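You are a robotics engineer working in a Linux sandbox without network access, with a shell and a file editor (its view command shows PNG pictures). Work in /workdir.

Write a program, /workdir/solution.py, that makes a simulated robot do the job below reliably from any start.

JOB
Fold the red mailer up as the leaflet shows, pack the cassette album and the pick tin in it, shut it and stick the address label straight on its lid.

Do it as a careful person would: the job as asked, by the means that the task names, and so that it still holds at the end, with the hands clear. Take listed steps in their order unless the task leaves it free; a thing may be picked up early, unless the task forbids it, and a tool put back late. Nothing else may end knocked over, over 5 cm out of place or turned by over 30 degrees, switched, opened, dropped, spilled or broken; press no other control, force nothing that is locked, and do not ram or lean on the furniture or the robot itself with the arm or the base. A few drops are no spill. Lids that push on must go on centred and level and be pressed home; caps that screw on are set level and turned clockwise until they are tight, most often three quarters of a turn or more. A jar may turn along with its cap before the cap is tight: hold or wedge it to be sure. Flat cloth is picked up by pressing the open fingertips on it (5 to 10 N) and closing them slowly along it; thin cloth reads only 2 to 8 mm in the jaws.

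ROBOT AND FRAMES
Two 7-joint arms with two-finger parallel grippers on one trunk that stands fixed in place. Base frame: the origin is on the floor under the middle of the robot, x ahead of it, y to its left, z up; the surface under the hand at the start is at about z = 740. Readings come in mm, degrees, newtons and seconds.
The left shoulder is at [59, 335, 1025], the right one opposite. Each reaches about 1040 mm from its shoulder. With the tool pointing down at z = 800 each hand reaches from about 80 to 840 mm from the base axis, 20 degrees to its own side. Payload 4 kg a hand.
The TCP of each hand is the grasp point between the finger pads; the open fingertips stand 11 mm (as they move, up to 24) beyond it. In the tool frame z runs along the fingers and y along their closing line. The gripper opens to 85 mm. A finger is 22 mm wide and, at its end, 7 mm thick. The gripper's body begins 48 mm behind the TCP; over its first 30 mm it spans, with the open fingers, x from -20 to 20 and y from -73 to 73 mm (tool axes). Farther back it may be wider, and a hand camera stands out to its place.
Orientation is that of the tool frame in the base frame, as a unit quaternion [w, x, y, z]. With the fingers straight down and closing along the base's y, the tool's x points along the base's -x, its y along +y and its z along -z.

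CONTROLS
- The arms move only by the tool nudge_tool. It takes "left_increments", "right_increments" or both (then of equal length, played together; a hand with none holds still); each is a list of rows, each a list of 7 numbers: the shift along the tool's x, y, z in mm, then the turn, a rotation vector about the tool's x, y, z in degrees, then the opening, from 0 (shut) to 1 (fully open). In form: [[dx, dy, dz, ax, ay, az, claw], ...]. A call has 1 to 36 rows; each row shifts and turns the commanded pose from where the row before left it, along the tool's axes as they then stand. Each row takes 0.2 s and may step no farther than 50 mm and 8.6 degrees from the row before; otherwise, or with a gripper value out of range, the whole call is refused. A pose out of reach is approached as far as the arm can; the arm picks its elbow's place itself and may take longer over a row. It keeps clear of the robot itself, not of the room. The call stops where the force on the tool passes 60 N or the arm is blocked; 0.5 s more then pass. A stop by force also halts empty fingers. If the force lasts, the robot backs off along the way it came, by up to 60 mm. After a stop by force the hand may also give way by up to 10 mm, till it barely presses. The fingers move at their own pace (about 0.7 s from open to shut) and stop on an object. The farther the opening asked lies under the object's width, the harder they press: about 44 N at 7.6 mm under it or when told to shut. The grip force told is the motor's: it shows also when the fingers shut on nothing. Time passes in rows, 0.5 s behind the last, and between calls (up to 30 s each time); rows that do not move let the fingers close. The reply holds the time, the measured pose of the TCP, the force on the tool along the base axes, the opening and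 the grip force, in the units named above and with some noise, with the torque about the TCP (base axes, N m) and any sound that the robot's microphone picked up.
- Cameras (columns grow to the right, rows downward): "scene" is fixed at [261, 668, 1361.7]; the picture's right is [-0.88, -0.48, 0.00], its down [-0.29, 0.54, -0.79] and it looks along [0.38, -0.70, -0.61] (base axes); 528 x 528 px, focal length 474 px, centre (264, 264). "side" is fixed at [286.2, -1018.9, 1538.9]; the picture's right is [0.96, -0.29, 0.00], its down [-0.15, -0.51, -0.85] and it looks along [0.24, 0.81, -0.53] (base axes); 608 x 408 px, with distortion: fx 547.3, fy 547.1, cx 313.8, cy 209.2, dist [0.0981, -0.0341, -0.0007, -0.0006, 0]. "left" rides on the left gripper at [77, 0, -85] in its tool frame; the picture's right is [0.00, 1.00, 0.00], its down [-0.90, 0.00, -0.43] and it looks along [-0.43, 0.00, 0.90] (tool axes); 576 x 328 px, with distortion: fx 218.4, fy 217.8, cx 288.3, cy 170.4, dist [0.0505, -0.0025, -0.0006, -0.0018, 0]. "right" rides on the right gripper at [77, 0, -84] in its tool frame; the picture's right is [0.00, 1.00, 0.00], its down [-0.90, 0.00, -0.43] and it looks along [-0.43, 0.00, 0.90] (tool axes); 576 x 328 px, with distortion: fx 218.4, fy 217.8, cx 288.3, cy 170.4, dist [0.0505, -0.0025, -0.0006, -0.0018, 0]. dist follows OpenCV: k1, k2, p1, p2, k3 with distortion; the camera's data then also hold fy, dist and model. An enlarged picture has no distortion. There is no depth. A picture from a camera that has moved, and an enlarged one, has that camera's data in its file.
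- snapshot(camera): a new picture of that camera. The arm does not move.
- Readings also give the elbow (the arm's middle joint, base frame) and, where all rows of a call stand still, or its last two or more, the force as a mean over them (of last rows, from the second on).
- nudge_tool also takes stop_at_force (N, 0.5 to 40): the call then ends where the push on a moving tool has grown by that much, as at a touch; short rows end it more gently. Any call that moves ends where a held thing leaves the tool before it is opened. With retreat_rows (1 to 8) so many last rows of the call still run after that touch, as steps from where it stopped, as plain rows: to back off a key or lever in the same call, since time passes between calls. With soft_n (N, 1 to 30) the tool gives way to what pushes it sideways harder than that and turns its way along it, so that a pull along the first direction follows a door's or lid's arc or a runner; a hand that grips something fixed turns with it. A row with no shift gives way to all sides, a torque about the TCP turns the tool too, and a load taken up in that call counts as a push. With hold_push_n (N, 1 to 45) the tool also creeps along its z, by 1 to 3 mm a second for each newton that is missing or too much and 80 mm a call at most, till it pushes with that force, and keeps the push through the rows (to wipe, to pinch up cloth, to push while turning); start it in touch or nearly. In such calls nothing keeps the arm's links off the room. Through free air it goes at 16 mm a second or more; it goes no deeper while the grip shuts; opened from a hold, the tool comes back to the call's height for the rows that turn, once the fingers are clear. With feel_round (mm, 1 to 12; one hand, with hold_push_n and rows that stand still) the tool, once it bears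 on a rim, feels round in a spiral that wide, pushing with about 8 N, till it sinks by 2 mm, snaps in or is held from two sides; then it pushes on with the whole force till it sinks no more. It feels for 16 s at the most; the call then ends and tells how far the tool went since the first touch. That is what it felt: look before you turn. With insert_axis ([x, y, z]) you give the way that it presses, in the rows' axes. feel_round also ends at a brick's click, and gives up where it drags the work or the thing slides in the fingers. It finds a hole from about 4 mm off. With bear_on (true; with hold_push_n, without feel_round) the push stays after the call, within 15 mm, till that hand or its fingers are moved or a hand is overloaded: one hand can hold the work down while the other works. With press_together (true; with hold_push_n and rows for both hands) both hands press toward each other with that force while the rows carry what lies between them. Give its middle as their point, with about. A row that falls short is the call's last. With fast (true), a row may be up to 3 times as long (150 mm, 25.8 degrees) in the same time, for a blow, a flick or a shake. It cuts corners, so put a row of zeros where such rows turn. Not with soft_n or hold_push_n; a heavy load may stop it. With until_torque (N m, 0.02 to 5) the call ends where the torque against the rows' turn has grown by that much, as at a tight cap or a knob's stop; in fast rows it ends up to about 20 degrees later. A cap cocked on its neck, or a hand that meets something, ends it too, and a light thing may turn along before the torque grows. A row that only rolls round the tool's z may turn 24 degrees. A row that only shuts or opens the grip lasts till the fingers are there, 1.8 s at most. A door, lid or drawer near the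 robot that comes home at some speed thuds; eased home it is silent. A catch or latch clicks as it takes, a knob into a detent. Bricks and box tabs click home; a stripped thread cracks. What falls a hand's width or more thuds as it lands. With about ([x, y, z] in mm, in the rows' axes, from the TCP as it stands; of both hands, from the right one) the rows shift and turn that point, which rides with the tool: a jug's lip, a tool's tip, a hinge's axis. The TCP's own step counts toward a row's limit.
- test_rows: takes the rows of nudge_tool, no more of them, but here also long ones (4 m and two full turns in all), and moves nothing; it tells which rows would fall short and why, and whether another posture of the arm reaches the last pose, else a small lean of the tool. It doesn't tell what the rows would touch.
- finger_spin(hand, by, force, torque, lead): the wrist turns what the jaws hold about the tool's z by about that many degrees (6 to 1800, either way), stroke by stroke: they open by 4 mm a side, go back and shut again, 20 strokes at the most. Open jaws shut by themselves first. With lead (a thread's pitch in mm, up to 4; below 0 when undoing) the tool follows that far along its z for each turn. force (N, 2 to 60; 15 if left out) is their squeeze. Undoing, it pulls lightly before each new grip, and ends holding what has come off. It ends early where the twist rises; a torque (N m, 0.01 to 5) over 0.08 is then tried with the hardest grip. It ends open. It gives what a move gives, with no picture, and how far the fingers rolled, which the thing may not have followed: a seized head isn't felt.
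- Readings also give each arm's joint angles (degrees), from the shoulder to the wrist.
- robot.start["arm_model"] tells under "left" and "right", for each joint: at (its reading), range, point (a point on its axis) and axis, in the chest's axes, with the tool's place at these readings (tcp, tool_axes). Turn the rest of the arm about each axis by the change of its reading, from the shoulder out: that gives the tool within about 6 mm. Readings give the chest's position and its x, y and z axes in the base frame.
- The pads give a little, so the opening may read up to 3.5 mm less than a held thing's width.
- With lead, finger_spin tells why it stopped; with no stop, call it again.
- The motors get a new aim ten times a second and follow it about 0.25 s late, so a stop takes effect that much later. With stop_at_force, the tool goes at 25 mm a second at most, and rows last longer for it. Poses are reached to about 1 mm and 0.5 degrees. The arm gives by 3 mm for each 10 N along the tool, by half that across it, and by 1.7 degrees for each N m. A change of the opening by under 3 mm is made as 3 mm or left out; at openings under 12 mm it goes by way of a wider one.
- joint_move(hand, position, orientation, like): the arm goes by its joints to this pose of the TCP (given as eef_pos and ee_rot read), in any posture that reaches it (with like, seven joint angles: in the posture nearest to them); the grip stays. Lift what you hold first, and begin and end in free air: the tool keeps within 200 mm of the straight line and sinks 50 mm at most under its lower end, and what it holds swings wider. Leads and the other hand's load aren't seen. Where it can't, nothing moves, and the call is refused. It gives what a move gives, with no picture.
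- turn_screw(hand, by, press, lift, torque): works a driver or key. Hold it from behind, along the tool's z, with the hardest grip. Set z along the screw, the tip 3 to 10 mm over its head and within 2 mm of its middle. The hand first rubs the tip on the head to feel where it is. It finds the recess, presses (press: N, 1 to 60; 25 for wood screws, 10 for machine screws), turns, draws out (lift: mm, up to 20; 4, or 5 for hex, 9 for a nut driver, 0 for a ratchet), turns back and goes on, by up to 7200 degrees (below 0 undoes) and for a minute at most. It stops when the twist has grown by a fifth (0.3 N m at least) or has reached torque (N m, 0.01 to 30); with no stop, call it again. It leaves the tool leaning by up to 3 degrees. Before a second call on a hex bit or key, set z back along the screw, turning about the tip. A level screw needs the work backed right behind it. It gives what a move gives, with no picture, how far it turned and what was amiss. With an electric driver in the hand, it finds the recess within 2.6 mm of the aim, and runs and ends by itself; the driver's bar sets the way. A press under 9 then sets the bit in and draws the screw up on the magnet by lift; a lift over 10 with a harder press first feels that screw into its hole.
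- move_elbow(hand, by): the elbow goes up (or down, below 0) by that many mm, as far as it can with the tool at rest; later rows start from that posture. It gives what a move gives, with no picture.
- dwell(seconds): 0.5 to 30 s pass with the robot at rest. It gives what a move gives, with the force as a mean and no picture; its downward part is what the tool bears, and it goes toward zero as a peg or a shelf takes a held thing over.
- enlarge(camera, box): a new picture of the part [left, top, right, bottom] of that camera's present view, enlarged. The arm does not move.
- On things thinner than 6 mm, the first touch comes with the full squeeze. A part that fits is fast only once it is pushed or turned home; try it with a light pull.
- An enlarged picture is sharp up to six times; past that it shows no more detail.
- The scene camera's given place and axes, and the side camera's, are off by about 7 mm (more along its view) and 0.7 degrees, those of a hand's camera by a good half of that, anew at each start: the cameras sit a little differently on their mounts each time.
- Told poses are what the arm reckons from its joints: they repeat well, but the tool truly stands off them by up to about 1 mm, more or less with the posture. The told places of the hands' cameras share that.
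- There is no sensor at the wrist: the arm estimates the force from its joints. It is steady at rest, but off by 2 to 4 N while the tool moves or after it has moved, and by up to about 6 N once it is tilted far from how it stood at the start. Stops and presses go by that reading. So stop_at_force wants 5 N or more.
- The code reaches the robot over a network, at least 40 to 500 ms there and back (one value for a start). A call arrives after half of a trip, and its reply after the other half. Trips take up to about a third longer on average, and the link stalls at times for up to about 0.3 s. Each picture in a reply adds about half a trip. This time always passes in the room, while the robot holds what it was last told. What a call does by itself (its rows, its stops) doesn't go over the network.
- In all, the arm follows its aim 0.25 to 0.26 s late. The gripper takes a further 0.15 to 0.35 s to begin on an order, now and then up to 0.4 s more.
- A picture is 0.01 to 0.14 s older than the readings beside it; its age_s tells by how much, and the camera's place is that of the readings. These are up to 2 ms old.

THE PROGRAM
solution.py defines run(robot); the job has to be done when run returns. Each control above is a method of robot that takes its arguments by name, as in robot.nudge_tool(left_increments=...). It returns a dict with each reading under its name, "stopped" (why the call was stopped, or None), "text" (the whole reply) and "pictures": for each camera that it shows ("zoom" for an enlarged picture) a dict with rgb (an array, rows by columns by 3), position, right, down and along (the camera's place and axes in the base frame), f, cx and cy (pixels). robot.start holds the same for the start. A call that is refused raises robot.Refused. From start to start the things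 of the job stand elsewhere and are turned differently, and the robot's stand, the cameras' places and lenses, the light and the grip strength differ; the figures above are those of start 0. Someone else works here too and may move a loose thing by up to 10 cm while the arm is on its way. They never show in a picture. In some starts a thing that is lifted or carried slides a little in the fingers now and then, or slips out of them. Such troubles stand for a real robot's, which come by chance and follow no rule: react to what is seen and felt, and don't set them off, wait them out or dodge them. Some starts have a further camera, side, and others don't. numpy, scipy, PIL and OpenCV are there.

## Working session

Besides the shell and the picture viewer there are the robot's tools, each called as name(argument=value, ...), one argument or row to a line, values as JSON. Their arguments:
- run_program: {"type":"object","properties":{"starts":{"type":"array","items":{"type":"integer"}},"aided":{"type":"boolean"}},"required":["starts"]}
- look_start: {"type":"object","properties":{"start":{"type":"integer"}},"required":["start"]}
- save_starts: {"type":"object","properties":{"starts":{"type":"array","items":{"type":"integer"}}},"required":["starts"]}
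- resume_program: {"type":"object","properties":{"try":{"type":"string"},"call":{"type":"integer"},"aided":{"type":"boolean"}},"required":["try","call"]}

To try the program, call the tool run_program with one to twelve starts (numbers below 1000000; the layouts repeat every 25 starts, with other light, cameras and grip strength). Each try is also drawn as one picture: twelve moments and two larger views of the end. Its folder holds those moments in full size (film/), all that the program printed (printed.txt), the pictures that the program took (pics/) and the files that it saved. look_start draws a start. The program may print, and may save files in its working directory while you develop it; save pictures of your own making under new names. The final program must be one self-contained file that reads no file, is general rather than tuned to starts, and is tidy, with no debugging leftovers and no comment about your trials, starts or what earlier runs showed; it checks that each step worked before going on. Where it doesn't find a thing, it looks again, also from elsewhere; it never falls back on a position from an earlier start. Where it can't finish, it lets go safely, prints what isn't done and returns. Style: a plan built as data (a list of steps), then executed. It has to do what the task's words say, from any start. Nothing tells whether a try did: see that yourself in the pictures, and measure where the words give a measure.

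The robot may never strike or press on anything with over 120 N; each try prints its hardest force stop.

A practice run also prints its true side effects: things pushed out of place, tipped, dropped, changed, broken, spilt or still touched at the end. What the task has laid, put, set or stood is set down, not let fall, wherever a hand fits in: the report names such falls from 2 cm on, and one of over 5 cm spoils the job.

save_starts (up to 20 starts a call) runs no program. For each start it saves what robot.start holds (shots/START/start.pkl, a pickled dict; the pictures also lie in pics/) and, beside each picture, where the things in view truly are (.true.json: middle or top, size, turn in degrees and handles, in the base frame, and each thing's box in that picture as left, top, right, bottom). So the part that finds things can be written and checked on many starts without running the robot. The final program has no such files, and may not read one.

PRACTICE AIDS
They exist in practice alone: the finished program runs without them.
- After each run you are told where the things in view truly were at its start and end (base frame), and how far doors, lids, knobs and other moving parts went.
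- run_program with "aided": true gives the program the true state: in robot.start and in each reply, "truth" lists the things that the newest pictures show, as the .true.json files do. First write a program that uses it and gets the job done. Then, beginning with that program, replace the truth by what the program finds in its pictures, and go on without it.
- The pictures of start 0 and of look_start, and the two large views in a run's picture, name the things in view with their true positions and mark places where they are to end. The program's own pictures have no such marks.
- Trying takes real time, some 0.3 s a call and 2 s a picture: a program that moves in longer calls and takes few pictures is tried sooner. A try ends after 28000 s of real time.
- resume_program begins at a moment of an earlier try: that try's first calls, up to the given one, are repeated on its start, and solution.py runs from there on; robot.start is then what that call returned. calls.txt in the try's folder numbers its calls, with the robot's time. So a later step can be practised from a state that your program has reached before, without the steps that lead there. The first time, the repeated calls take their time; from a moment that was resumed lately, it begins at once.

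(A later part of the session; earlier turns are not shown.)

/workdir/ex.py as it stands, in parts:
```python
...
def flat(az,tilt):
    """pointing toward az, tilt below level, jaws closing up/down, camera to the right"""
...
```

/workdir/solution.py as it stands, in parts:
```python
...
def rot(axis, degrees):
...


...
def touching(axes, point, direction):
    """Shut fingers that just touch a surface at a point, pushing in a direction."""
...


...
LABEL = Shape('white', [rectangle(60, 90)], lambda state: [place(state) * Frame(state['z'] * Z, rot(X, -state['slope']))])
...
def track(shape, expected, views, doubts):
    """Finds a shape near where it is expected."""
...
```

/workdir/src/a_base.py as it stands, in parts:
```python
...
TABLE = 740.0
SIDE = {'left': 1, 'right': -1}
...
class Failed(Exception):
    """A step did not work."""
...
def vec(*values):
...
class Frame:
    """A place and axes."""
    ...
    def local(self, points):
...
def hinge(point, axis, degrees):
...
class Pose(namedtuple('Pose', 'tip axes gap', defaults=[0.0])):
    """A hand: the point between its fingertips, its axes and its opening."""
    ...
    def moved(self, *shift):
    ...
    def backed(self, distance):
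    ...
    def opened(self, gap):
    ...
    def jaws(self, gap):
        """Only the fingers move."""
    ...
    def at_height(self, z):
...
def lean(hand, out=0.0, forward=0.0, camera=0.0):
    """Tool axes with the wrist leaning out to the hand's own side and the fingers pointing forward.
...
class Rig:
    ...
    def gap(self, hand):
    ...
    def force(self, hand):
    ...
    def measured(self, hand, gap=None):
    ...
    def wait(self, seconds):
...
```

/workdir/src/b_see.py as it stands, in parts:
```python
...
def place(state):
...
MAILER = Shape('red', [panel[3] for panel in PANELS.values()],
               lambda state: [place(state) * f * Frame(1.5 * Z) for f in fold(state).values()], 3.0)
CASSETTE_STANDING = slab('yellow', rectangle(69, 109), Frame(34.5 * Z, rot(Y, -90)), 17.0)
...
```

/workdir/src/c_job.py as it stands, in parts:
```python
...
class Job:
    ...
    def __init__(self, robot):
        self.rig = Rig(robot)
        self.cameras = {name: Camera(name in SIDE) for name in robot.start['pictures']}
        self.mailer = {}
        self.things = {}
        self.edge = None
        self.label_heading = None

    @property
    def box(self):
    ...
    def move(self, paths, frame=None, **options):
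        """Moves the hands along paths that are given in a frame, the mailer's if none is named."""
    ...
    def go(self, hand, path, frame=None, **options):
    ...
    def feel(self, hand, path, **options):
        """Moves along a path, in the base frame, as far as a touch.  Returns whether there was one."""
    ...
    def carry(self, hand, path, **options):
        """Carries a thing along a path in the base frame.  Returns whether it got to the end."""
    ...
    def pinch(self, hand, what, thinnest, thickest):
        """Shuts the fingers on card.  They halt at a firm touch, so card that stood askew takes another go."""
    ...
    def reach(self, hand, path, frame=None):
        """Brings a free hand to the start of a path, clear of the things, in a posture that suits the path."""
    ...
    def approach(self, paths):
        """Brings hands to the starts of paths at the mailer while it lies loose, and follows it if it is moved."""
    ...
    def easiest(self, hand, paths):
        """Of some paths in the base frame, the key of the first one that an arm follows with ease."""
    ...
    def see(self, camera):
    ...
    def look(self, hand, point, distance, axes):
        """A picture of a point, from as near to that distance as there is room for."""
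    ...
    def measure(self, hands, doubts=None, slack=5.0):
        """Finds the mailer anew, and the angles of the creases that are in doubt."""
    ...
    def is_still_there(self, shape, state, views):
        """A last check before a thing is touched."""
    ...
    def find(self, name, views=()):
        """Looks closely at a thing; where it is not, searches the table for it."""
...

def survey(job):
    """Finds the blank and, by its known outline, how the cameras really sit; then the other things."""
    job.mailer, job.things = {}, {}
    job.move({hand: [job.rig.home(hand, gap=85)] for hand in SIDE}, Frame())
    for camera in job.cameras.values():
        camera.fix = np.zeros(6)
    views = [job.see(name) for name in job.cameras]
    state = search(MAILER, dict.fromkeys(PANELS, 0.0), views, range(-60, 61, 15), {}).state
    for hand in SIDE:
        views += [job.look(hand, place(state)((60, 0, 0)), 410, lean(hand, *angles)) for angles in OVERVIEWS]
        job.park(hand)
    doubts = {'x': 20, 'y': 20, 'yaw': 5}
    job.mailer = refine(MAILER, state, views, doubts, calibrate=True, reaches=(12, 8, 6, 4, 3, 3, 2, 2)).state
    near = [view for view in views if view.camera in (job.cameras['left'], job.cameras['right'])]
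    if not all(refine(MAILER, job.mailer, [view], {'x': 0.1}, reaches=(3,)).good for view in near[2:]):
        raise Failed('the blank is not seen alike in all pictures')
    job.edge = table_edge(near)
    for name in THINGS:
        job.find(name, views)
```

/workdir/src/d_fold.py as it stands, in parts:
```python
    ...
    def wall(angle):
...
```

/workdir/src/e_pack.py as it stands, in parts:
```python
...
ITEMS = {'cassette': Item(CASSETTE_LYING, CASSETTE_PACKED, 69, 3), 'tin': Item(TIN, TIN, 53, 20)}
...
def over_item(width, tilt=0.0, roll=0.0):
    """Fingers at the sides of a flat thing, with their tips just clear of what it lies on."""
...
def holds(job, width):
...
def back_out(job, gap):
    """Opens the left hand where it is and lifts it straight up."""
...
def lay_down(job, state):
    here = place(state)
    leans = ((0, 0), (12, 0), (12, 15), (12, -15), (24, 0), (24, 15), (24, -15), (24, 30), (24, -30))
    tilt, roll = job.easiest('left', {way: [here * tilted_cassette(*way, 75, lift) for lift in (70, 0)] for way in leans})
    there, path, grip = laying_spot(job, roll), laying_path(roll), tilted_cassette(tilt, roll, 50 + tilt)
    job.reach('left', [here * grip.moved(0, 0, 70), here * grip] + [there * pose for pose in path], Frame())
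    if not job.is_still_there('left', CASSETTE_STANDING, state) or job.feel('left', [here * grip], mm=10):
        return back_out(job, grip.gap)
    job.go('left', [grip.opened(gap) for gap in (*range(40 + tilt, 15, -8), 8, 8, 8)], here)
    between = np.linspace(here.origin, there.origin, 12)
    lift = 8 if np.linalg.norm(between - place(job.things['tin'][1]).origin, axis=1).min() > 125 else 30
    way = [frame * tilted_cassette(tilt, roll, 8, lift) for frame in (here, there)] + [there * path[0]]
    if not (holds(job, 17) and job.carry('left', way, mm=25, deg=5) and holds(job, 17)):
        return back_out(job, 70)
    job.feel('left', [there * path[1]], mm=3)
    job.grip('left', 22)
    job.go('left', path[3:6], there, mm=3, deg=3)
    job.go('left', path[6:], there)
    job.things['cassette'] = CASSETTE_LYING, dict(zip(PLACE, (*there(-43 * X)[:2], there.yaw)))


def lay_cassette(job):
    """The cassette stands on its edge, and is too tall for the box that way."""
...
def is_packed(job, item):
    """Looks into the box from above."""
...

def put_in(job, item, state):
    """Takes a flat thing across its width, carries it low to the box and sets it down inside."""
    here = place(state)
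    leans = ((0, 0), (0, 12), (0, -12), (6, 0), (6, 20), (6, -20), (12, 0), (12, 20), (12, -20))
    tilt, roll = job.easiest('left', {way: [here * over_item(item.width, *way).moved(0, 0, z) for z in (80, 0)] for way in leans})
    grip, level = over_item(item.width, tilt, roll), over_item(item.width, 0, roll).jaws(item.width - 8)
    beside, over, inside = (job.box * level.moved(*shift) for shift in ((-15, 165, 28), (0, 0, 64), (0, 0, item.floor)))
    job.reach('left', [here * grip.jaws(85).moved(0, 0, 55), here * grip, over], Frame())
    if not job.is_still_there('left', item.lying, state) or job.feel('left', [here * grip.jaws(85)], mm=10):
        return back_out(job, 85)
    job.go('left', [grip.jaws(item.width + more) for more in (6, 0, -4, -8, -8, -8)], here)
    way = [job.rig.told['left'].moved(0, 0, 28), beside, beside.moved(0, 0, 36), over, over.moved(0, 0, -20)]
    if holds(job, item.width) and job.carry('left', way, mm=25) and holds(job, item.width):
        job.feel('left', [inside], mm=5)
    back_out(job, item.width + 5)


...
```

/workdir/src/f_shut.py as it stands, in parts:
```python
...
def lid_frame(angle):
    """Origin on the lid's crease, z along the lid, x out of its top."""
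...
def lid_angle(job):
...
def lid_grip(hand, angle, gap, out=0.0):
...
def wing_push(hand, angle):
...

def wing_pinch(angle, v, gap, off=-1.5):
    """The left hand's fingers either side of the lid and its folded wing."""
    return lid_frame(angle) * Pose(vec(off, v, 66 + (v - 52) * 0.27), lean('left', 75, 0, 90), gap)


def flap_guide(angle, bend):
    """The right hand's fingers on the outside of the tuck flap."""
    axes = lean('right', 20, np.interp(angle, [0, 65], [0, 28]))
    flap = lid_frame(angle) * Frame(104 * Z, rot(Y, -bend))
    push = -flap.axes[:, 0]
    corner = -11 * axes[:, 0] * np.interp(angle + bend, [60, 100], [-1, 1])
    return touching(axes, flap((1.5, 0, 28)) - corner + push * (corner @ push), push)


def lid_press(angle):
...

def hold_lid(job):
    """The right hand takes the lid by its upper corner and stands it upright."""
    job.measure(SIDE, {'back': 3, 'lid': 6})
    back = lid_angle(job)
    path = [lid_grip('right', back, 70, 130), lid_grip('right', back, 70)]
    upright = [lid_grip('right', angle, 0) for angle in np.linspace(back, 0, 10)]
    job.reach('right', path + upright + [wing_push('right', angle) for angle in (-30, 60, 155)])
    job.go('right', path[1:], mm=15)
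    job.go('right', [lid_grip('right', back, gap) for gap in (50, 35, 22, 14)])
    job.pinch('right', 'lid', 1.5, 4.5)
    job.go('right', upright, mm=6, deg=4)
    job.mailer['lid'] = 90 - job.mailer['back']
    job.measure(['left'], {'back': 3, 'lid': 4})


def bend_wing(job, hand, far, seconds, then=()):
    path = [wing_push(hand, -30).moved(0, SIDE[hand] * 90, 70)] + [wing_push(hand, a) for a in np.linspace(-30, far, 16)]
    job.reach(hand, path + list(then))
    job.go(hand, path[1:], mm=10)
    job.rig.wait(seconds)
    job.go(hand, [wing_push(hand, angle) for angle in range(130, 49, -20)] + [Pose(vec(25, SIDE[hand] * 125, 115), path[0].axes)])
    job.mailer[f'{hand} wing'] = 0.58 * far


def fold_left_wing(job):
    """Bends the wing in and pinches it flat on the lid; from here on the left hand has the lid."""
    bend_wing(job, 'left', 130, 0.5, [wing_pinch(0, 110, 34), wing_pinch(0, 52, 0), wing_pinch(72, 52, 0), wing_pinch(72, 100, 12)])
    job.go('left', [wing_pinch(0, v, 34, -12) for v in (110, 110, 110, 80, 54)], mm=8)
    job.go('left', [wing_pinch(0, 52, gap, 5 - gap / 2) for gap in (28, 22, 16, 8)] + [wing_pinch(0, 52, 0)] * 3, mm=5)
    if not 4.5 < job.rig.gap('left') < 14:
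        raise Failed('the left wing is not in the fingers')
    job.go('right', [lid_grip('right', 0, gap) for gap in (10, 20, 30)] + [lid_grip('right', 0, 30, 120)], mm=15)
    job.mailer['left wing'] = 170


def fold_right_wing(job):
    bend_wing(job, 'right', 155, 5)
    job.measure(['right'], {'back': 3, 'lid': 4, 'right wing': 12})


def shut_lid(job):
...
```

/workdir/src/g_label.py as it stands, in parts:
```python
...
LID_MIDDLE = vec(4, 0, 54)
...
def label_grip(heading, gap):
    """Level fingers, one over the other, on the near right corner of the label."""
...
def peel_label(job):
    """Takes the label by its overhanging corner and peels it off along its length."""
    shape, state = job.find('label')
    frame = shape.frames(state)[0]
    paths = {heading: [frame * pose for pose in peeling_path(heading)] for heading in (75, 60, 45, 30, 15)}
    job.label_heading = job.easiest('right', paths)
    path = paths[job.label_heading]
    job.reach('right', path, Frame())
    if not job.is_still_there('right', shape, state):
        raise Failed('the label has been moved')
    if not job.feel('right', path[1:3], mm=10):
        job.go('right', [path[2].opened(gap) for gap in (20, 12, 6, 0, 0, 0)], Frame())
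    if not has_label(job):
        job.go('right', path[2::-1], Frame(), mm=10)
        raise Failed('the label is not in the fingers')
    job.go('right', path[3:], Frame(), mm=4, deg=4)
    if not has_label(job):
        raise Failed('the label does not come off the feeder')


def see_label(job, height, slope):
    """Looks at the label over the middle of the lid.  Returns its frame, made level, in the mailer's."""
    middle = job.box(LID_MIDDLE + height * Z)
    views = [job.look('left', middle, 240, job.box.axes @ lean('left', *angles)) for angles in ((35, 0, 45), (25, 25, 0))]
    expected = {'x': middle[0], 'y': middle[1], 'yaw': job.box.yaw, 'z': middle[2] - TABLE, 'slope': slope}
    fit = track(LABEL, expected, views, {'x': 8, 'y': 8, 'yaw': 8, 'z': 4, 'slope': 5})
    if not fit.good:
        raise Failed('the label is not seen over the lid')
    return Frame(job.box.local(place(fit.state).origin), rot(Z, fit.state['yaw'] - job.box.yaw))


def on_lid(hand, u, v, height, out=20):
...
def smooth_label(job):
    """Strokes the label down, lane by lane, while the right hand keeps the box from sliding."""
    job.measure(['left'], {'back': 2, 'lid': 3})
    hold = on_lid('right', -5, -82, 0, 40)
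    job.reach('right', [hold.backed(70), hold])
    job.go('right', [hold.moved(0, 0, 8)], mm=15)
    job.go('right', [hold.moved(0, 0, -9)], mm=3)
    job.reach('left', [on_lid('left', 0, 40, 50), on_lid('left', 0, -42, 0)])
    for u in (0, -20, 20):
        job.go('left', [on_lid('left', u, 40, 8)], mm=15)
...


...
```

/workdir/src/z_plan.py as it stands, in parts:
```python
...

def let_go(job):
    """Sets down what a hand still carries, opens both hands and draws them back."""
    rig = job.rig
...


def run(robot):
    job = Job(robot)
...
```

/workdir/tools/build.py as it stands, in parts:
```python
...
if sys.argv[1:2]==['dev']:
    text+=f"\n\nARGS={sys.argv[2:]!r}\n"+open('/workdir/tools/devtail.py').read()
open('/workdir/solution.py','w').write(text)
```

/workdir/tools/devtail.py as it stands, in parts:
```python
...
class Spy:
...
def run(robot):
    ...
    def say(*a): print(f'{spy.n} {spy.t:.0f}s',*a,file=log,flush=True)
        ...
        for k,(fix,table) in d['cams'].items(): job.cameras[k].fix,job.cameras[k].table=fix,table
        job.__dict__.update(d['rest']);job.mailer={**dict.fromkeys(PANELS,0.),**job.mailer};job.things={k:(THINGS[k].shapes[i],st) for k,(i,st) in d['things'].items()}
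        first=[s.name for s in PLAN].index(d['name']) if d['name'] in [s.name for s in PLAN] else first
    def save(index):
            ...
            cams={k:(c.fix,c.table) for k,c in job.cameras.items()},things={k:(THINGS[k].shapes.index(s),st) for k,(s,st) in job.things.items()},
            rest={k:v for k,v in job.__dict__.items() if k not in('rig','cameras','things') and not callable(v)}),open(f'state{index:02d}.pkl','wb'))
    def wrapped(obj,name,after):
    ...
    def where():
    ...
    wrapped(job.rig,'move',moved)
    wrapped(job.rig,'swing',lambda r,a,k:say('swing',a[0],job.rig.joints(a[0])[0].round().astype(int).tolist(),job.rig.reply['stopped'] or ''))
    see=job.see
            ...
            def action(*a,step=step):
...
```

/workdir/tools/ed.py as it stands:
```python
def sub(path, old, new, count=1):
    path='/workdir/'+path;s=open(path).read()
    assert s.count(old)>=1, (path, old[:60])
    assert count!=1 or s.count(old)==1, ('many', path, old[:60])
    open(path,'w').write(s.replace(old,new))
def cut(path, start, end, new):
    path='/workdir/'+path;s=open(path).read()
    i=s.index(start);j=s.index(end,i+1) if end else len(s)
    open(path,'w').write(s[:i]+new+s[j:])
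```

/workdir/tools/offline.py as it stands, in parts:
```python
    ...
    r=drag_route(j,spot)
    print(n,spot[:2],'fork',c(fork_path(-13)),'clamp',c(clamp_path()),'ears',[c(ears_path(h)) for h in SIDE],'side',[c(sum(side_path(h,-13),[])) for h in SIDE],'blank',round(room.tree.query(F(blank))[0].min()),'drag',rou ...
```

```bash
cd /workdir && python3 - <<'E'
import sys;sys.path.insert(0,'tools')
from ed import *
s=open('src/z_plan.py').read()
i=s.index('def let_go');j=s.index('def run(')
letgo=s[i:j]
open('src/z_plan.py','w').write(s[:i]+s[j:])
sub('src/c_job.py','def survey(job):',letgo+'def survey(job):')
sub('src/e_pack.py',"""    if not job.is_still_there('left', CASSETTE_STANDING, state) or job.feel('left', [here * grip], mm=10):
""","""    if job.feel('left', [here * grip], mm=10):
""")
cut('src/e_pack.py','def put_in','XXXX' and None,'''def watch_box(job):
    """The right hand looks on from afar.  Returns whether the box had to be found anew."""
    def view():
        return job.look('right', job.box((20, 0, 30)), 470, lean('right', 42, 10))

    if job.is_still_there(MAILER, job.mailer, [view()]):
        return False
    job.measure(['right'], {'back': 2, 'lid': 5})
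    view()
    return True


def carry_in(job, item, level):
    """Carries a thing low to the box, and over its wall.  Returns whether it is still in the hand."""
    for _ in range(2):
        beside = job.box * level.moved(-15, 165, 28)
        if not job.carry('left', [job.rig.told['left'].at_height(beside.tip[2]), beside], mm=25):
            return False
        if not watch_box(job):
            break
    way = [job.box * level.moved(*shift) for shift in ((-15, 165, 64), (0, 0, 64), (0, 0, 44))]
    return holds(job, item.width) and job.carry('left', way, mm=25) and holds(job, item.width)


def put_in(job, item, state):
    """Takes a flat thing across its width and sets it down inside the box."""
    here = place(state)
    leans = ((0, 0), (0, 12), (0, -12), (6, 0), (6, 20), (6, -20), (12, 0), (12, 20), (12, -20))
    tilt, roll = job.easiest('left', {way: [here * over_item(item.width, *way).moved(0, 0, z) for z in (80, 0)] for way in leans})
    grip, level = over_item(item.width, tilt, roll), over_item(item.width, 0, roll).jaws(item.width - 8)
    job.reach('left', [here * grip.jaws(85).moved(0, 0, 55), here * grip, job.box * level.moved(0, 0, 64)], Frame())
    if not job.is_still_there(item.lying, state, [job.see('left')]) or job.feel('left', [here * grip.jaws(85)], mm=10):
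        return back_out(job, 85)
    job.go('left', [grip.jaws(item.width + more) for more in (6, 0, -4, -8, -8, -8)], here)
    if holds(job, item.width) and carry_in(job, item, level):
        job.feel('left', [job.box * level.moved(0, 0, item.floor)], mm=5)
    else:
        set_down(job, 'left')
    back_out(job, item.width + 5)


def pack(job, name):
    for _ in range(6):
        job.measure(['left'], {'back': 2, 'lid': 5})
        watch_box(job)
        put_in(job, ITEMS[name], lay_cassette(job) if name == 'cassette' else job.find(name)[1])
        if is_packed(job, ITEMS[name]):
            del job.things[name]
            return
    raise Failed(f'the {name} is not in the box')
''')
sub('src/e_pack.py','''        return back_out(job, 70)
''','''        set_down(job, 'left')
        return back_out(job, 70)
''')
cut('src/c_job.py','def let_go','def survey','''def set_down(job, hand):
    """If a hand still carries something thick, lowers it till it touches."""
    pose = job.rig.told[hand]
    if job.rig.gap(hand) > max(14, pose.gap + 4):
        job.feel(hand, [pose.moved(0, 0, TABLE - pose.tip[2])], mm=5)


def let_go(job):
    """Opens both hands and draws them back."""
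    rig = job.rig
    for hand in SIDE:
        rig.told[hand] = rig.measured(hand, rig.told[hand].gap) if not rig.reply['stopped'] is None else rig.told[hand]
        set_down(job, hand)
        pose = rig.told[hand].jaws(min(85, rig.gap(hand) + 12))
        rig.move({hand: [pose] * 3})
        job.feel(hand, [pose.backed(90), pose.backed(90).moved(0, 0, 60)], mm=10)


''')
sub('src/c_job.py',"        rig.told[hand] = rig.measured(hand, rig.told[hand].gap) if not rig.reply['stopped'] is None else rig.told[hand]\n","")

cut('src/f_shut.py','def wing_pinch','def flap_guide','''def wing_pinch(hand, v, gap, off=-1.5):
    """Fingers either side of the upright lid and a wing that is folded flat on it."""
    return lid_frame(0) * Pose(vec(off, SIDE[hand] * v, 66 + (v - 52) * 0.27), lean(hand, 75, 0, 90), gap)


def swung(pose, angle):
    """A pose that goes along with the lid."""
    return hinge(lid_frame(0).origin, -Y, angle) * pose


''')
cut('src/f_shut.py','def hold_lid','XX' and None,'''def hold_lid(job):
    """The right hand takes the lid by its upper corner and stands it upright."""
    job.measure(SIDE, {'back': 3, 'lid': 6})
    back = lid_angle(job)
    path = [lid_grip('right', back, 70, 130), lid_grip('right', back, 70)]
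    upright = [lid_grip('right', angle, 0) for angle in np.linspace(back, 0, 10)]
    job.approach({'right': path + upright + [wing_push('right', angle) for angle in (-30, 60, 155)]})
    job.go('right', path[1:], mm=15)
    job.go('right', [lid_grip('right', back, gap) for gap in (50, 35, 22, 14)])
    job.pinch('right', 'lid', 1.5, 4.5)
    job.go('right', upright, mm=6, deg=4)
    job.mailer['lid'] = 90 - job.mailer['back']
    job.measure(['left'], {'back': 3, 'lid': 4})


def pinch_wing(job, hand, then=()):
    """Bends a wing in, comes astride it and the lid, and pinches it flat."""
    bend = [wing_push(hand, -30).moved(0, SIDE[hand] * 90, 70)] + [wing_push(hand, a) for a in np.linspace(-30, 130, 16)]
    astride = [wing_pinch(hand, v, 34, -12) for v in (110, 110, 110, 80, 54)]
    job.reach(hand, bend + astride + list(then))
    job.go(hand, bend[1:], mm=10)
    job.rig.wait(0.5)
    job.go(hand, [wing_push(hand, angle) for angle in range(130, 49, -20)] + [Pose(vec(25, SIDE[hand] * 125, 115), bend[0].axes)])
    job.go(hand, astride, mm=8)
    job.go(hand, [wing_pinch(hand, 52, gap, 5 - gap / 2) for gap in (28, 22, 16, 8)] + [wing_pinch(hand, 52, 0)] * 3, mm=5)
    job.mailer[f'{hand} wing'] = 170
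    if not 4.5 < job.rig.gap(hand) < 14:
        job.go(hand, [wing_pinch(hand, v, 34, -12) for v in (54, 54, 54, 130)], mm=8)
        job.mailer[f'{hand} wing'] = 75
        raise Failed(f'the {hand} wing is not in the fingers')


def fold_left_wing(job):
    """From here on the left hand has the lid."""
    pinch_wing(job, 'left', [swung(wing_pinch('left', v, 0), 72) for v in (52, 100)])
    job.go('right', [lid_grip('right', 0, gap) for gap in (10, 20, 30)] + [lid_grip('right', 0, 30, 120)], mm=15)


def fold_right_wing(job):
    pinch_wing(job, 'right')
    job.rig.wait(4)
    job.go('right', [wing_pinch('right', 52, 14, -4)] * 3)
    job.go('right', [wing_pinch('right', v, 14, -4) for v in (66, 80, 100)], mm=5)
    job.go('right', [wing_pinch('right', 170, 14, -4)])
    job.mailer['right wing'] = 100
    job.measure(['right'], {'back': 3, 'lid': 4, 'right wing': 8})
    if job.mailer['right wing'] < 87:
        raise Failed('the right wing does not stay in')


def tuck_flap(job):
    """Both hands swing the lid down, the right one keeping the flap bent in till it is behind the front wall."""
    told = job.rig.told['left']
    hold = Pose(job.box.local(told.tip), job.box.axes.T @ told.axes)
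    bend = [flap_guide(0, angle) for angle in np.linspace(-30, 118, 16)]
    way_in = [Pose(vec(*tip), lean('right', 20)) for tip in ((20, -170, 190), (110, -120, 220))]

    def swing(angles, mm):
        job.move({'left': [swung(hold, a) for a in angles], 'right': [flap_guide(a, 118) for a in angles]}, mm=mm)

    job.reach('right', way_in + bend + [flap_guide(72, 118)])
    job.go('right', way_in[1:] + bend[:1])
    job.go('right', bend[1:], mm=8)
    free = job.rig.force('left')
    for start, end, mm in ((0, 28, 8), (28, 44, 8), (44, 60, 8), (60, 72, 4)):
        swing(range(start + 4, end + 1, 4), mm)
        if np.linalg.norm(job.rig.force('left') - free) > 16:
            swing(range(end, -1, -4), 8)
            job.go('right', bend[::-2] + way_in[::-1])
            raise Failed('the lid meets a wall')
    last = flap_guide(72, 118)
    job.go('right', [last.moved(-10, 0, 4), last.moved(-22, 0, 10), Pose(vec(-80, -30, 110), last.axes)], mm=4)
    job.go('right', [Pose(vec(-40, -10, 125), lean('right', 20)), lid_press(60)])
    job.go('right', [lid_press(73)], mm=4)
    way_out = [swung(hold.opened(12).moved(-1.5, more, 0.27 * more), 72) for more in (0, 0, 0, 14, 28, 48)]
    job.go('left', way_out, mm=5)
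    job.go('right', [lid_press(angle) for angle in (80, 88)], mm=3)
    job.go('left', [swung(wing_pinch('left', 200, 12), 60)])


def press_lid(job):
    job.go('right', [lid_press(60 if job.rig.told['right'].tip[2] > TABLE + 90 else 88)])
    job.go('right', [lid_press(88), lid_press(91)], mm=3)
    job.rig.wait(25)
    job.go('right', [lid_press(80)], mm=3)
    job.go('right', [lid_press(60), Pose(vec(0, -100, 150), lean('right', 20))], mm=15)
    job.mailer.update({'back': 86, 'lid': 94, 'flap': 85, 'left wing': 95, 'right wing': 95})
    job.measure(SIDE, {'back': 3, 'lid': 16})
    if lid_angle(job) < 86:
        raise Failed('the lid does not stay shut')
''')
sub('src/f_shut.py',"    job.go('right', [lid_press(60 if job.rig.told['right'].tip[2] > TABLE + 90 else 88)])\n","")
sub('src/f_shut.py',"def press_lid(job):\n",'''def return_to_lid(job):
    job.approach({'right': [lid_press(30), lid_press(91)]})


def press_lid(job):
    """The right hand, which is over the lid, presses it home till the creases have set."""
''')
sub('src/g_label.py',"job.is_still_there('right', shape, state)","job.is_still_there(shape, state, [job.see('right')])")
sub('src/g_label.py',"""    expected = {'x': middle[0]""","""    if not job.is_still_there(MAILER, job.mailer, views):
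        raise Failed('the box has been moved')
    expected = {'x': middle[0]""")
sub('src/g_label.py',"""    job.reach('right', [hold.backed(70), hold])
""","""    job.approach({'right': [hold.backed(70), hold], 'left': [on_lid('left', 0, 60, 90), on_lid('left', 0, -42, 0)]})
""")
sub('src/g_label.py',"""    job.reach('left', [on_lid('left', 0, 40, 50), on_lid('left', 0, -42, 0)])
""","")
cut('src/z_plan.py','Step = ','def run(','''# A step that fails is tried again, after its remedy if it has one.
Step = namedtuple('Step', 'name action arguments tries remedy', defaults=[(), 1, None])

PLAN = [
    Step('find the things', survey, tries=3),
    Step("bring the blank to the table's edge", drag_blank, tries=2, remedy=let_go),
    Step('raise the front wall', raise_front_wall, tries=3, remedy=start_over),
    Step('lift the lid off the table', lift_lid, tries=3, remedy=start_over),
    Step('raise the back wall', raise_back_wall, tries=3),
    Step('hold the back wall', clamp_back_wall),
    Step('fold the right ears in', fold_ears, ('right',)),
    Step('square the front wall', square_front_wall),
    Step('fold and lock the right wall', fold_side, ('right',), tries=2),
    Step('hold the right wall', change_hands),
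    Step('fold the left ears in', fold_ears, ('left',)),
    Step('fold and lock the left wall', fold_side, ('left',), tries=2),
    Step('move the box in from the edge', move_inward),
    Step('lean the lid back', lean_lid_back, tries=2),
    Step('lay the cassette flat', lay_cassette),
    Step('pack the cassette', pack, ('cassette',)),
    Step('pack the tin', pack, ('tin',)),
    Step('hold the lid upright', hold_lid, tries=3, remedy=let_go),
    Step("fold the lid's left wing in", fold_left_wing, tries=2),
    Step("fold the lid's right wing in", fold_right_wing, tries=3),
    Step('tuck the flap in', tuck_flap, tries=3, remedy=fold_right_wing),
    Step('press the lid shut', press_lid, tries=2, remedy=return_to_lid),
    Step('peel the label off', peel_label, tries=4),
    Step('stick the label on the lid', stick_label),
    Step('smooth the label down', smooth_label),
    Step('take the hands away', withdraw),
]


def carry_out(job, step):
    for tries_left in reversed(range(step.tries)):
        try:
            return step.action(job, *step.arguments)
        except Failed:
            if not tries_left:
                raise
        if step.remedy:
            step.remedy(job)


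''')
E
sed -n 45,125p src/g_label.py
```

```text
        job.go('right', path[2::-1], Frame(), mm=10)
        raise Failed('the label is not in the fingers')
    job.go('right', path[3:], Frame(), mm=4, deg=4)
    if not has_label(job):
        raise Failed('the label does not come off the feeder')


def see_label(job, height, slope):
    """Looks at the label over the middle of the lid.  Returns its frame, made level, in the mailer's."""
    middle = job.box(LID_MIDDLE + height * Z)
    views = [job.look('left', middle, 240, job.box.axes @ lean('left', *angles)) for angles in ((35, 0, 45), (25, 25, 0))]
    if not job.is_still_there(MAILER, job.mailer, views):
        raise Failed('the box has been moved')
    expected = {'x': middle[0], 'y': middle[1], 'yaw': job.box.yaw, 'z': middle[2] - TABLE, 'slope': slope}
    fit = track(LABEL, expected, views, {'x': 8, 'y': 8, 'yaw': 8, 'z': 4, 'slope': 5})
    if not fit.good:
        raise Failed('the label is not seen over the lid')
    return Frame(job.box.local(place(fit.state).origin), rot(Z, fit.state['yaw'] - job.box.yaw))


def on_lid(hand, u, v, height, out=20):
    return touching(lean(hand, out), LID_MIDDLE + [u, v, height], -Z)


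def stick_label(job):
    """Lays the label's far end on the lid.  The left hand holds it down while the right one comes off the glue."""
    grip = label_grip(job.label_heading, 0)

    def lowered(slope, height, tilt, gap=0.0, back=0.0):
        end = Frame(LID_MIDDLE + [0, 45, height], rot(X, -slope))
        return Pose(end(grip.backed(back).tip - [0, 45, 0]), rot(X, -tilt) @ grip.axes, gap)

    job.measure(['left'], {'back': 2, 'lid': 3})
    job.reach('right', [lowered(15, 70, 15), lowered(8.5, 0, 24)])
    job.go('right', [lowered(15, 25, 15)], mm=8)
    seen = see_label(job, 28, 24)
    back = rot(Z, -seen.yaw)
    aimed = job.box * Frame(LID_MIDDLE * [1, 1, 0] - back @ seen.origin, back)
    job.reach('left', [on_lid('left', 0, 60, 70), on_lid('left', 0, 14, 0)])
    job.go('right', [lowered(15, 25, 15), lowered(15, 6, 15), lowered(12, -1, 20)], aimed, mm=3)
    job.go('left', [on_lid('left', 0, 36, 14)], mm=15)
    job.go('left', [on_lid('left', 0, 36, -8)], mm=3)
    job.go('right', [lowered(9.5, 0, 24)], aimed, mm=3)
    job.go('left', [on_lid('left', 0, 12, -9)], mm=3)
    job.go('right', [lowered(10.5, 0, 24, 12)] * 4, aimed)
    job.go('right', [lowered(10.5, 0, 24, 12, back) for back in (8, 16, 30, 45)], aimed, mm=3)
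    job.go('right', [lowered(10.5, 40, 24, 12, 110)], aimed, mm=15)
    job.go('left', [on_lid('left', 0, 12, 8)], mm=5)
    job.go('left', [on_lid('left', 0, 60, 70)])


def smooth_label(job):
    """Strokes the label down, lane by lane, while the right hand keeps the box from sliding."""
    job.measure(['left'], {'back': 2, 'lid': 3})
    hold = on_lid('right', -5, -82, 0, 40)
    job.approach({'right': [hold.backed(70), hold], 'left': [on_lid('left', 0, 60, 90), on_lid('left', 0, -42, 0)]})
    job.go('right', [hold.moved(0, 0, 8)], mm=15)
    job.go('right', [hold.moved(0, 0, -9)], mm=3)
    for u in (0, -20, 20):
        job.go('left', [on_lid('left', u, 40, 8)], mm=15)
        job.go('left', [on_lid('left', u, 40, -6), on_lid('left', u, -44, -6), on_lid('left', u, -42, 8)], mm=4)
    job.go('left', [on_lid('left', 0, 40, 70)])
    job.go('right', [hold.moved(0, 0, 8)], mm=4)
    job.go('right', [hold.backed(100)])
    job.measure(SIDE, {'back': 2, 'lid': 3})
    seen = see_label(job, 0, 0)
    if np.abs(seen.origin - LID_MIDDLE)[:2].max() > 12 or abs(seen.yaw) > 6:
        raise Failed('the label is not straight on the lid')


def withdraw(job):
    for hand in SIDE:
        job.park(hand)
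```

```bash
cd /workdir && python3 - <<'E'
import sys;sys.path.insert(0,'tools')
from ed import *
cut('src/g_label.py','def see_label','def smooth_label','''def look_at_lid(job, height):
    middle = job.box(LID_MIDDLE + height * Z)
    return [job.look('left', middle, 240, job.box.axes @ lean('left', *angles)) for angles in ((35, 0, 45), (25, 25, 0))]


def see_label(job, views, height, slope):
    """Finds the label over the middle of the lid.  Returns its frame, made level, in the mailer's."""
    middle = job.box(LID_MIDDLE + height * Z)
    expected = {'x': middle[0], 'y': middle[1], 'yaw': job.box.yaw, 'z': middle[2] - TABLE, 'slope': slope}
    fit = track(LABEL, expected, views, {'x': 8, 'y': 8, 'yaw': 8, 'z': 4, 'slope': 5})
    if not fit.good:
        raise Failed('the label is not seen over the lid')
    return Frame(job.box.local(place(fit.state).origin), rot(Z, fit.state['yaw'] - job.box.yaw))


def on_lid(hand, u, v, height, out=20):
    return touching(lean(hand, out), LID_MIDDLE + [u, v, height], -Z)


def lowered(job, slope, height, tilt, gap=0.0, back=0.0):
    """The right hand with the label, whose far end is at a height over the lid."""
    grip = label_grip(job.label_heading, 0)
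    end = Frame(LID_MIDDLE + [0, 45, height], rot(X, -slope))
    return Pose(end(grip.backed(back).tip - [0, 45, 0]), rot(X, -tilt) @ grip.axes, gap)


def aim_label(job):
    """Holds the label over the lid and sees how it hangs in the fingers."""
    for _ in range(3):
        job.measure(['left'], {'back': 2, 'lid': 3})
        job.reach('right', [lowered(job, 15, 70, 15), lowered(job, 8.5, 0, 24)])
        job.go('right', [lowered(job, 15, 25, 15)], mm=8)
        views = look_at_lid(job, 28)
        if job.is_still_there(MAILER, job.mailer, views):
            break
    seen = see_label(job, views, 28, 24)
    back = rot(Z, -seen.yaw)
    job.label_aim = job.box * Frame(LID_MIDDLE * [1, 1, 0] - back @ seen.origin, back)


def stick_label(job):
    """Lays the label's far end on the lid.  The left hand holds it down while the right one comes off the glue."""
    def lower(*stages, **options):
        job.go('right', [lowered(job, *stage) for stage in stages], job.label_aim, **options)

    job.reach('left', [on_lid('left', 0, 60, 70), on_lid('left', 0, 14, 0)])
    lower((15, 25, 15), (15, 6, 15), (12, -1, 20), mm=3)
    job.go('left', [on_lid('left', 0, 36, 14)], mm=15)
    job.go('left', [on_lid('left', 0, 36, -8)], mm=3)
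    lower((9.5, 0, 24), mm=3)
    job.go('left', [on_lid('left', 0, 12, -9)], mm=3)
    lower(*[(10.5, 0, 24, 12)] * 4)
    lower(*[(10.5, 0, 24, 12, back) for back in (8, 16, 30, 45)], mm=3)
    lower((10.5, 40, 24, 12, 110), mm=15)
    job.go('left', [on_lid('left', 0, 12, 8)], mm=5)
    job.go('left', [on_lid('left', 0, 60, 70)])


''')
sub('src/g_label.py','seen = see_label(job, 0, 0)','seen = see_label(job, look_at_lid(job, 0), 0, 0)')
sub('src/c_job.py','        self.label_heading = None\n','        self.label_heading = None\n        self.label_aim = None\n')
sub('src/z_plan.py',"    Step('stick the label","    Step('line the label up over the lid', aim_label, tries=2),\n    Step('stick the label")
sub('src/f_shut.py',"""            raise Failed('the lid meets a wall')""","""            job.mailer['flap'] = 60
            raise Failed('the lid meets a wall')""")
sub('tools/devtail.py',"rest={k:v for k,v in job.__dict__.items() if k not in('rig','cameras','things') and not callable(v)}","rest={k:(v if not isinstance(v,Frame) else ('Frame',v.origin,v.axes)) for k,v in job.__dict__.items() if k not in('rig','cameras','things') and (isinstance(v,Frame) or not callable(v))}")
sub('tools/devtail.py',"job.__dict__.update(d['rest'])","job.__dict__.update({k:(Frame(*v[1:]) if isinstance(v,tuple) and v[0]=='Frame' else v) for k,v in d['rest'].items()})")
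sub('tools/devtail.py',"    wrapped(job.rig,'swing'","    wrapped(job.rig,'settle',lambda r,a,k:r or say('UNSETTLED',a[0],where()))\n    wrapped(job.rig,'swing'")
E
python3 tools/build.py dev && python3 -m pyflakes solution.py 2>/dev/null | head; python3 -c "import ast;ast.parse(open('/workdir/solution.py').read())"; sed -i 's/fork_path(-13))/fork_path(-13)+bending_path(40,115))/' tools/offline.py; timeout 500 python3 tools/offline.py
```

```text
0 [491.   0.] fork 34 clamp 0 ears [18, 18] side [31, 60] blank 56 drag 48 45 1.5
1 [491. -30.] fork 47 clamp 6 ears [73, 4] side [73, 61] blank 67 drag 18 22 1.3
2 [491. -60.] fork 41 clamp 36 ears [94, 117] side [51, 863] blank 35 drag 49 27 2.1
3 [541.  10.] fork 48 clamp 27 ears [82, 27] side [95, 85] blank 102 drag 2 15 2.2
4 [491. -70.] fork 57 clamp 30 ears [94, 102] side [99, 866] blank 71 drag 18 23 1.7
5 [ 541. -100.] fork 26 clamp 0 ears [7, 86] side [38, 903] blank 42 drag 16 26 2.3
6 [541. -30.] fork 31 clamp 54 ears [76, 885] side [864, 880] blank 41 drag 23 29 2.7
7 [491. -40.] fork 52 clamp 36 ears [101, 86] side [83, 856] blank 46 drag 40 36 1.6
8 [491.   0.] fork 60 clamp 71 ears [113, 104] side [844, 844] blank 92 drag 62 67 2.1
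9 [491. -70.] fork 43 clamp 34 ears [95, 83] side [59, 866] blank 45 drag 53 26 1.6
10 [491.   0.] fork 92 clamp 105 ears [856, 856] side [844, 844] blank 119 drag 78 78 1.6
11 [491.   0.] fork 57 clamp 71 ears [112, 57] side [844, 844] blank 76 drag 57 60 2.0
12 [491. -70.] fork 41 clamp 37 ears [102, 60] side [54, 866] blank 70 drag 57 52 1.4
13 [491.   0.] fork 49 clamp 48 ears [98, 68] side [123, 844] blank 72 drag 10 20 2.2
14 [ 491. -100.] fork 40 clamp 35 ears [92, 875] side [43, 877] blank 71 drag 3 14 1.9
15 [541.   0.] fork 63 clamp 62 ears [106, 85] side [872, 872] blank 90 drag 63 65 2.1
16 [541. -20.] fork 43 clamp 29 ears [95, 26] side [57, 877] blank 92 drag 46 49 2.9
17 [491.   0.] fork 82 clamp 85 ears [131, 100] side [844, 844] blank 139 drag 67 73 2.7
18 [491.   0.] fork 34 clamp 0 ears [19, 23] side [32, 48] blank 57 drag 42 47 1.9
19 [491.   0.] fork 73 clamp 74 ears [118, 856] side [844, 844] blank 138 drag 64 67 1.9
20 [491.   0.] fork 60 clamp 48 ears [117, 80] side [104, 844] blank 91 drag 5 12 1.9
21 [541.   0.] fork 52 clamp 68 ears [104, 83] side [872, 872] blank 116 drag 14 19 2.3
22 [491.   0.] fork 49 clamp 83 ears [110, 94] side [844, 844] blank 62 drag 15 20 2.8
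23 [541. -30.] fork 41 clamp 4 ears [68, 3] side [57, 44] blank 64 drag 50 54 2.0
24 [491.   0.] fork 47 clamp 35 ears [93, 856] side [110, 844] blank 138 drag 38 45 2.8
```

run_program(
  starts=[0,1,2,3,4,5,6,7,9,10,18,23],
  aided=true,
)

```text
start 0: the program ran to its end; ended at 671 s after 256 calls; force stops 0; side effects: order box right side is still touched; order box right inner is still touched; picture: runs/080_start0/film.png
truly, at the start (base frame, mm): red mailer middle [629.0, 0.0, 741.0], turned -79.0 degrees; cassette album middle [771.0, 270.0, 774.0], turned -113.0 degrees; red mailer inside top [633.0, 0.0, 743.0], turned -79.0 degrees; pick tin middle [542.0, 293.0, 750.0], turned -105.0 degrees; address label middle [583.0, -301.0, 816.0], turned -116.0 degrees; red mailer right front ear middle [573.0, -122.0, 741.0], turned to -0.0 degrees (shut 90.0, open 0.0); red mailer right wall top middle [656.0, -141.0, 741.0], turned to 0.0 degrees (shut 90.0, open 0.0); red mailer right outer wall middle [650.0, -112.0, 741.0], turned to -0.0 degrees (shut 90.0, open 0.0); red mailer right inner wall middle [661.0, -168.0, 741.0], turned to 0.0 degrees (shut 90.0, open 0.0); red mailer front wall middle [551.0, -15.0, 741.0], turned to 0.0 degrees (shut 90.0, open 0.0); label feeder middle [631.0, -324.0, 777.0], turned -116.0 degrees; red mailer right back ear middle [726.0, -92.0, 741.0], turned to 0.0 degrees (shut 90.0, open 0.0); red mailer left front ear middle [531.0, 91.0, 741.0], turned to -0.0 degrees (shut 90.0, open 0.0); red mailer back wall middle [707.0, 15.0, 741.0], turned to -0.0 degrees (shut 90.0, open 0.0); red mailer left inner wall middle [596.0, 168.0, 741.0], turned to 0.0 degrees (shut 90.0, open 0.0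); red mailer left wall top middle [601.0, 140.0, 741.0], turned to 0.0 degrees (shut 90.0, open 0.0)
truly, at the end (base frame, mm): red mailer middle [474.0, 2.0, 741.0], turned -90.0 degrees; cassette album middle [771.0, 270.0, 774.0], turned -113.0 degrees; red mailer inside top [478.0, 2.0, 743.0], turned -90.0 degrees; pick tin middle [555.0, 225.0, 750.0], turned -130.0 degrees; address label middle [589.0, -304.0, 815.0], turned -123.0 degrees; red mailer right wall top middle [474.0, -83.0, 793.0], turned to 87.6 degrees (shut 90.0, open 0.0); red mailer right inner wall middle [474.0, -80.0, 768.0], turned to 92.9 degrees (shut 90.0, open 0.0); red mailer right outer wall middle [474.0, -86.0, 767.0], turned to 89.5 degrees (shut 90.0, open 0.0); red mailer right front ear middle [442.0, -83.0, 766.0], turned to 89.4 degrees (shut 90.0, open 0.0); red mailer right back ear middle [507.0, -83.0, 768.0], turned to 89.4 degrees (shut 90.0, open 0.0); red mailer right lid wing middle [537.0, -93.0, 847.0], turned to 0.0 degrees (shut 90.0, open 0.0); red mailer front wall middle [418.0, 2.0, 766.0], turned to 86.8 degrees (shut 90.0, open 0.0); red mailer back wall middle [530.0, 3.0, 768.0], turned to 85.3 degrees (shut 90.0, open 0.0); red mailer left lid wing middle [518.0, 83.0, 848.0], turned to 78.9 degrees (shut 90.0, open 0.0); red mailer lid middle [536.0, 3.0, 846.0], turned to -1.7 degrees (shut 90.0, open 0.0); red mailer left wall top middle [473.0, 124.0, 784.0], turned to 29.0 degrees (shut 90.0, open 0.0)
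truly, parts that move: red mailer right front ear turns from 90 (shut) to 0 (open) degrees: -0 at the start, -25.4 to 158.5 on the way, 89.4 at the end; red mailer right wall top turns from 90 (shut) to 0 (open) degrees: 0 at the start, 0 to 94.1 on the way, 87.6 at the end; red mailer right outer wall turns from 90 (shut) to 0 (open) degrees: -0 at the start, -0 to 90.5 on the way, 89.5 at the end; red mailer right inner wall turns from 90 (shut) to 0 (open) degrees: 0 at the start, 0 to 109.1 on the way, 92.9 at the end; red mailer front wall turns from 90 (shut) to 0 (open) degrees: 0 at the start, 0 to 145.2 on the way, 86.8 at the end; red mailer right back ear turns from 90 (shut) to 0 (open) degrees: 0 at the start, 0 to 159.9 on the way, 89.4 at the end; red mailer left front ear turns from 90 (shut) to 0 (open) degrees: -0 at the start, -25.4 to 161.7 on the way, 90.3 at the end; red mailer back wall turns from 90 (shut) to 0 (open) degrees: -0 at the start, -1.9 to 96.6 on the way, 85.3 at the end
failed at 11 fold and lock the left wall: the left wall does not stay up 670s real 1253s

start 1: the program ran to its end; ended at 460 s after 178 calls; force stops 0; side effects: order box right back ear is still touched; order box right side is still touched; order box left side is still touched; picture: runs/080_start1/film.png
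truly, at the start (base frame, mm): red mailer middle [635.0, 69.0, 741.0], turned -92.0 degrees; cassette album middle [701.0, 368.0, 774.0], turned -107.0 degrees; red mailer inside top [639.0, 69.0, 743.0], turned -92.0 degrees; pick tin middle [584.0, 322.0, 750.0], turned -82.0 degrees; address label middle [583.0, -342.0, 816.0], turned -68.0 degrees; red mailer left front ear middle [561.0, 180.0, 741.0], turned to -0.0 degrees (shut 90.0, open 0.0); red mailer right front ear middle [552.0, -36.0, 741.0], turned to -0.0 degrees (shut 90.0, open 0.0); red mailer left inner wall middle [641.0, 240.0, 741.0], turned to 0.0 degrees (shut 90.0, open 0.0); red mailer left wall top middle [640.0, 212.0, 741.0], turned to 0.0 degrees (shut 90.0, open 0.0); red mailer left outer wall middle [639.0, 183.0, 741.0], turned to -0.0 degrees (shut 90.0, open 0.0); red mailer right inner wall middle [628.0, -102.0, 741.0], turned to 0.0 degrees (shut 90.0, open 0.0); red mailer right wall top middle [629.0, -74.0, 741.0], turned to 0.0 degrees (shut 90.0, open 0.0); red mailer right outer wall middle [630.0, -45.0, 741.0], turned to -0.0 degrees (shut 90.0, open 0.0); red mailer front wall middle [556.0, 72.0, 741.0], turned to 0.0 degrees (shut 90.0, open 0.0); label feeder middle [632.0, -323.0, 777.0], turned -68.0 degrees; red mailer left back ear middle [717.0, 174.0, 741.0], turned to 0.0 degrees (shut 90.0, open 0.0)
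truly, at the end (base frame, mm): red mailer middle [447.0, -25.0, 742.0], turned -103.0 degrees; cassette album middle [701.0, 368.0, 774.0], turned -107.0 degrees; red mailer inside top [451.0, -26.0, 743.0], turned -103.0 degrees; pick tin middle [584.0, 322.0, 750.0], turned -82.0 degrees; address label middle [583.0, -342.0, 816.0], turned -68.0 degrees; red mailer right back ear middle [499.0, -148.0, 742.0], turned to 0.8 degrees (shut 90.0, open 0.0); red mailer left outer wall middle [473.0, 86.0, 741.0], turned to -0.0 degrees (shut 90.0, open 0.0); red mailer left wall top middle [480.0, 114.0, 742.0], turned to 0.2 degrees (shut 90.0, open 0.0); red mailer left back ear middle [548.0, 63.0, 742.0], turned to 0.0 degrees (shut 90.0, open 0.0); red mailer right outer wall middle [422.0, -135.0, 736.0], turned to -11.9 degrees (shut 90.0, open 0.0); red mailer right wall top middle [415.0, -163.0, 730.0], turned to 0.2 degrees (shut 90.0, open 0.0); red mailer left inner wall middle [486.0, 142.0, 742.0], turned to -0.0 degrees (shut 90.0, open 0.0); red mailer right inner wall middle [409.0, -190.0, 724.0], turned to 0.0 degrees (shut 90.0, open 0.0); red mailer left front ear middle [413.0, 94.0, 765.0], turned to -12.8 degrees (shut 90.0, open 0.0); red mailer right front ear middle [364.0, -116.0, 765.0], turned to -12.8 degrees (shut 90.0, open 0.0); red mailer right lid wing middle [580.0, -154.0, 742.0], turned to 0.2 degrees (shut 90.0, open 0.0)
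truly, parts that move: red mailer left front ear turns from 90 (shut) to 0 (open) degrees: -0 at the start, -28 to -0 on the way, -12.8 at the end; red mailer right front ear turns from 90 (shut) to 0 (open) degrees: -0 at the start, -28 to -0 on the way, -12.8 at the end; red mailer left inner wall turns from 90 (shut) to 0 (open) degrees: 0 at the start, 0 to 0 on the way, -0 at the end; red mailer left wall top turns from 90 (shut) to 0 (open) degrees: 0 at the start, 0 to 0.2 on the way, 0.2 at the end; red mailer left outer wall turns from 90 (shut) to 0 (open) degrees: -0 at the start, -0 to -0 on the way, -0 at the end; red mailer right inner wall turns from 90 (shut) to 0 (open) degrees: 0 at the start, 0 to 0 on the way, 0 at the end; red mailer right wall top turns from 90 (shut) to 0 (open) degrees: 0 at the start, 0 to 0.2 on the way, 0.2 at the end; red mailer right outer wall turns from 90 (shut) to 0 (open) degrees: -0 at the start, -11.9 to -0 on the way, -11.9 at the end
failed at 3 lift the lid off the table: stopped in row 16 (right hand): the arm was blocked; the commanded pose is now the measured one 460s real 515s

start 2: the program ran to its end; ended at 1038 s after 450 calls; force stops 0; side effects: none; picture: runs/080_start2/film.png
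truly, at the start (base frame, mm): red mailer middle [594.0, 12.0, 741.0], turned -89.0 degrees; cassette album middle [828.0, 301.0, 774.0], turned -86.0 degrees; red mailer inside top [598.0, 12.0, 743.0], turned -89.0 degrees; pick tin middle [553.0, 328.0, 750.0], turned -86.0 degrees; address label middle [756.0, -213.0, 816.0], turned -101.0 degrees; red mailer right front ear middle [518.0, -98.0, 741.0], turned to -0.0 degrees (shut 90.0, open 0.0); red mailer front wall middle [515.0, 11.0, 741.0], turned to 0.0 degrees (shut 90.0, open 0.0); red mailer right wall top middle [597.0, -131.0, 741.0], turned to 0.0 degrees (shut 90.0, open 0.0); red mailer right outer wall middle [597.0, -102.0, 741.0], turned to -0.0 degrees (shut 90.0, open 0.0); red mailer right inner wall middle [598.0, -159.0, 741.0], turned to 0.0 degrees (shut 90.0, open 0.0); red mailer left inner wall middle [590.0, 183.0, 741.0], turned to 0.0 degrees (shut 90.0, open 0.0); red mailer left front ear middle [514.0, 119.0, 741.0], turned to -0.0 degrees (shut 90.0, open 0.0); red mailer left wall top middle [591.0, 155.0, 741.0], turned to 0.0 degrees (shut 90.0, open 0.0); red mailer left outer wall middle [592.0, 126.0, 741.0], turned to -0.0 degrees (shut 90.0, open 0.0); red mailer right back ear middle [675.0, -94.0, 741.0], turned to 0.0 degrees (shut 90.0, open 0.0); red mailer back wall middle [674.0, 14.0, 741.0], turned to -0.0 degrees (shut 90.0, open 0.0)
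truly, at the end (base frame, mm): red mailer middle [552.0, 32.0, 741.0], turned -81.0 degrees; cassette album middle [543.0, 40.0, 751.0], turned -81.0 degrees; pick tin middle [550.0, 40.0, 770.0], turned -84.0 degrees; address label middle [558.0, 31.0, 795.0], turned -81.0 degrees; red mailer left wall top middle [538.0, 116.0, 793.0], turned to 90.2 degrees (shut 90.0, open 0.0); red mailer left front ear middle [507.0, 111.0, 767.0], turned to 89.4 degrees (shut 90.0, open 0.0); red mailer left outer wall middle [538.0, 120.0, 767.0], turned to 89.4 degrees (shut 90.0, open 0.0); red mailer left lid wing middle [548.0, 92.0, 788.0], turned to 164.3 degrees (shut 90.0, open 0.0); red mailer left inner wall middle [539.0, 113.0, 767.0], turned to 89.0 degrees (shut 90.0, open 0.0); red mailer left back ear middle [571.0, 121.0, 768.0], turned to 89.4 degrees (shut 90.0, open 0.0); red mailer right wall top middle [565.0, -52.0, 793.0], turned to 89.4 degrees (shut 90.0, open 0.0); red mailer lid middle [558.0, 33.0, 793.0], turned to 95.3 degrees (shut 90.0, open 0.0); red mailer right outer wall middle [565.0, -55.0, 767.0], turned to 89.4 degrees (shut 90.0, open 0.0); red mailer tuck flap middle [504.0, 24.0, 771.0], turned to 82.8 degrees (shut 90.0, open 0.0); red mailer right inner wall middle [564.0, -48.0, 768.0], turned to 89.8 degrees (shut 90.0, open 0.0); red mailer right lid wing middle [568.0, -40.0, 775.0], turned to 100.4 degrees (shut 90.0, open 0.0)
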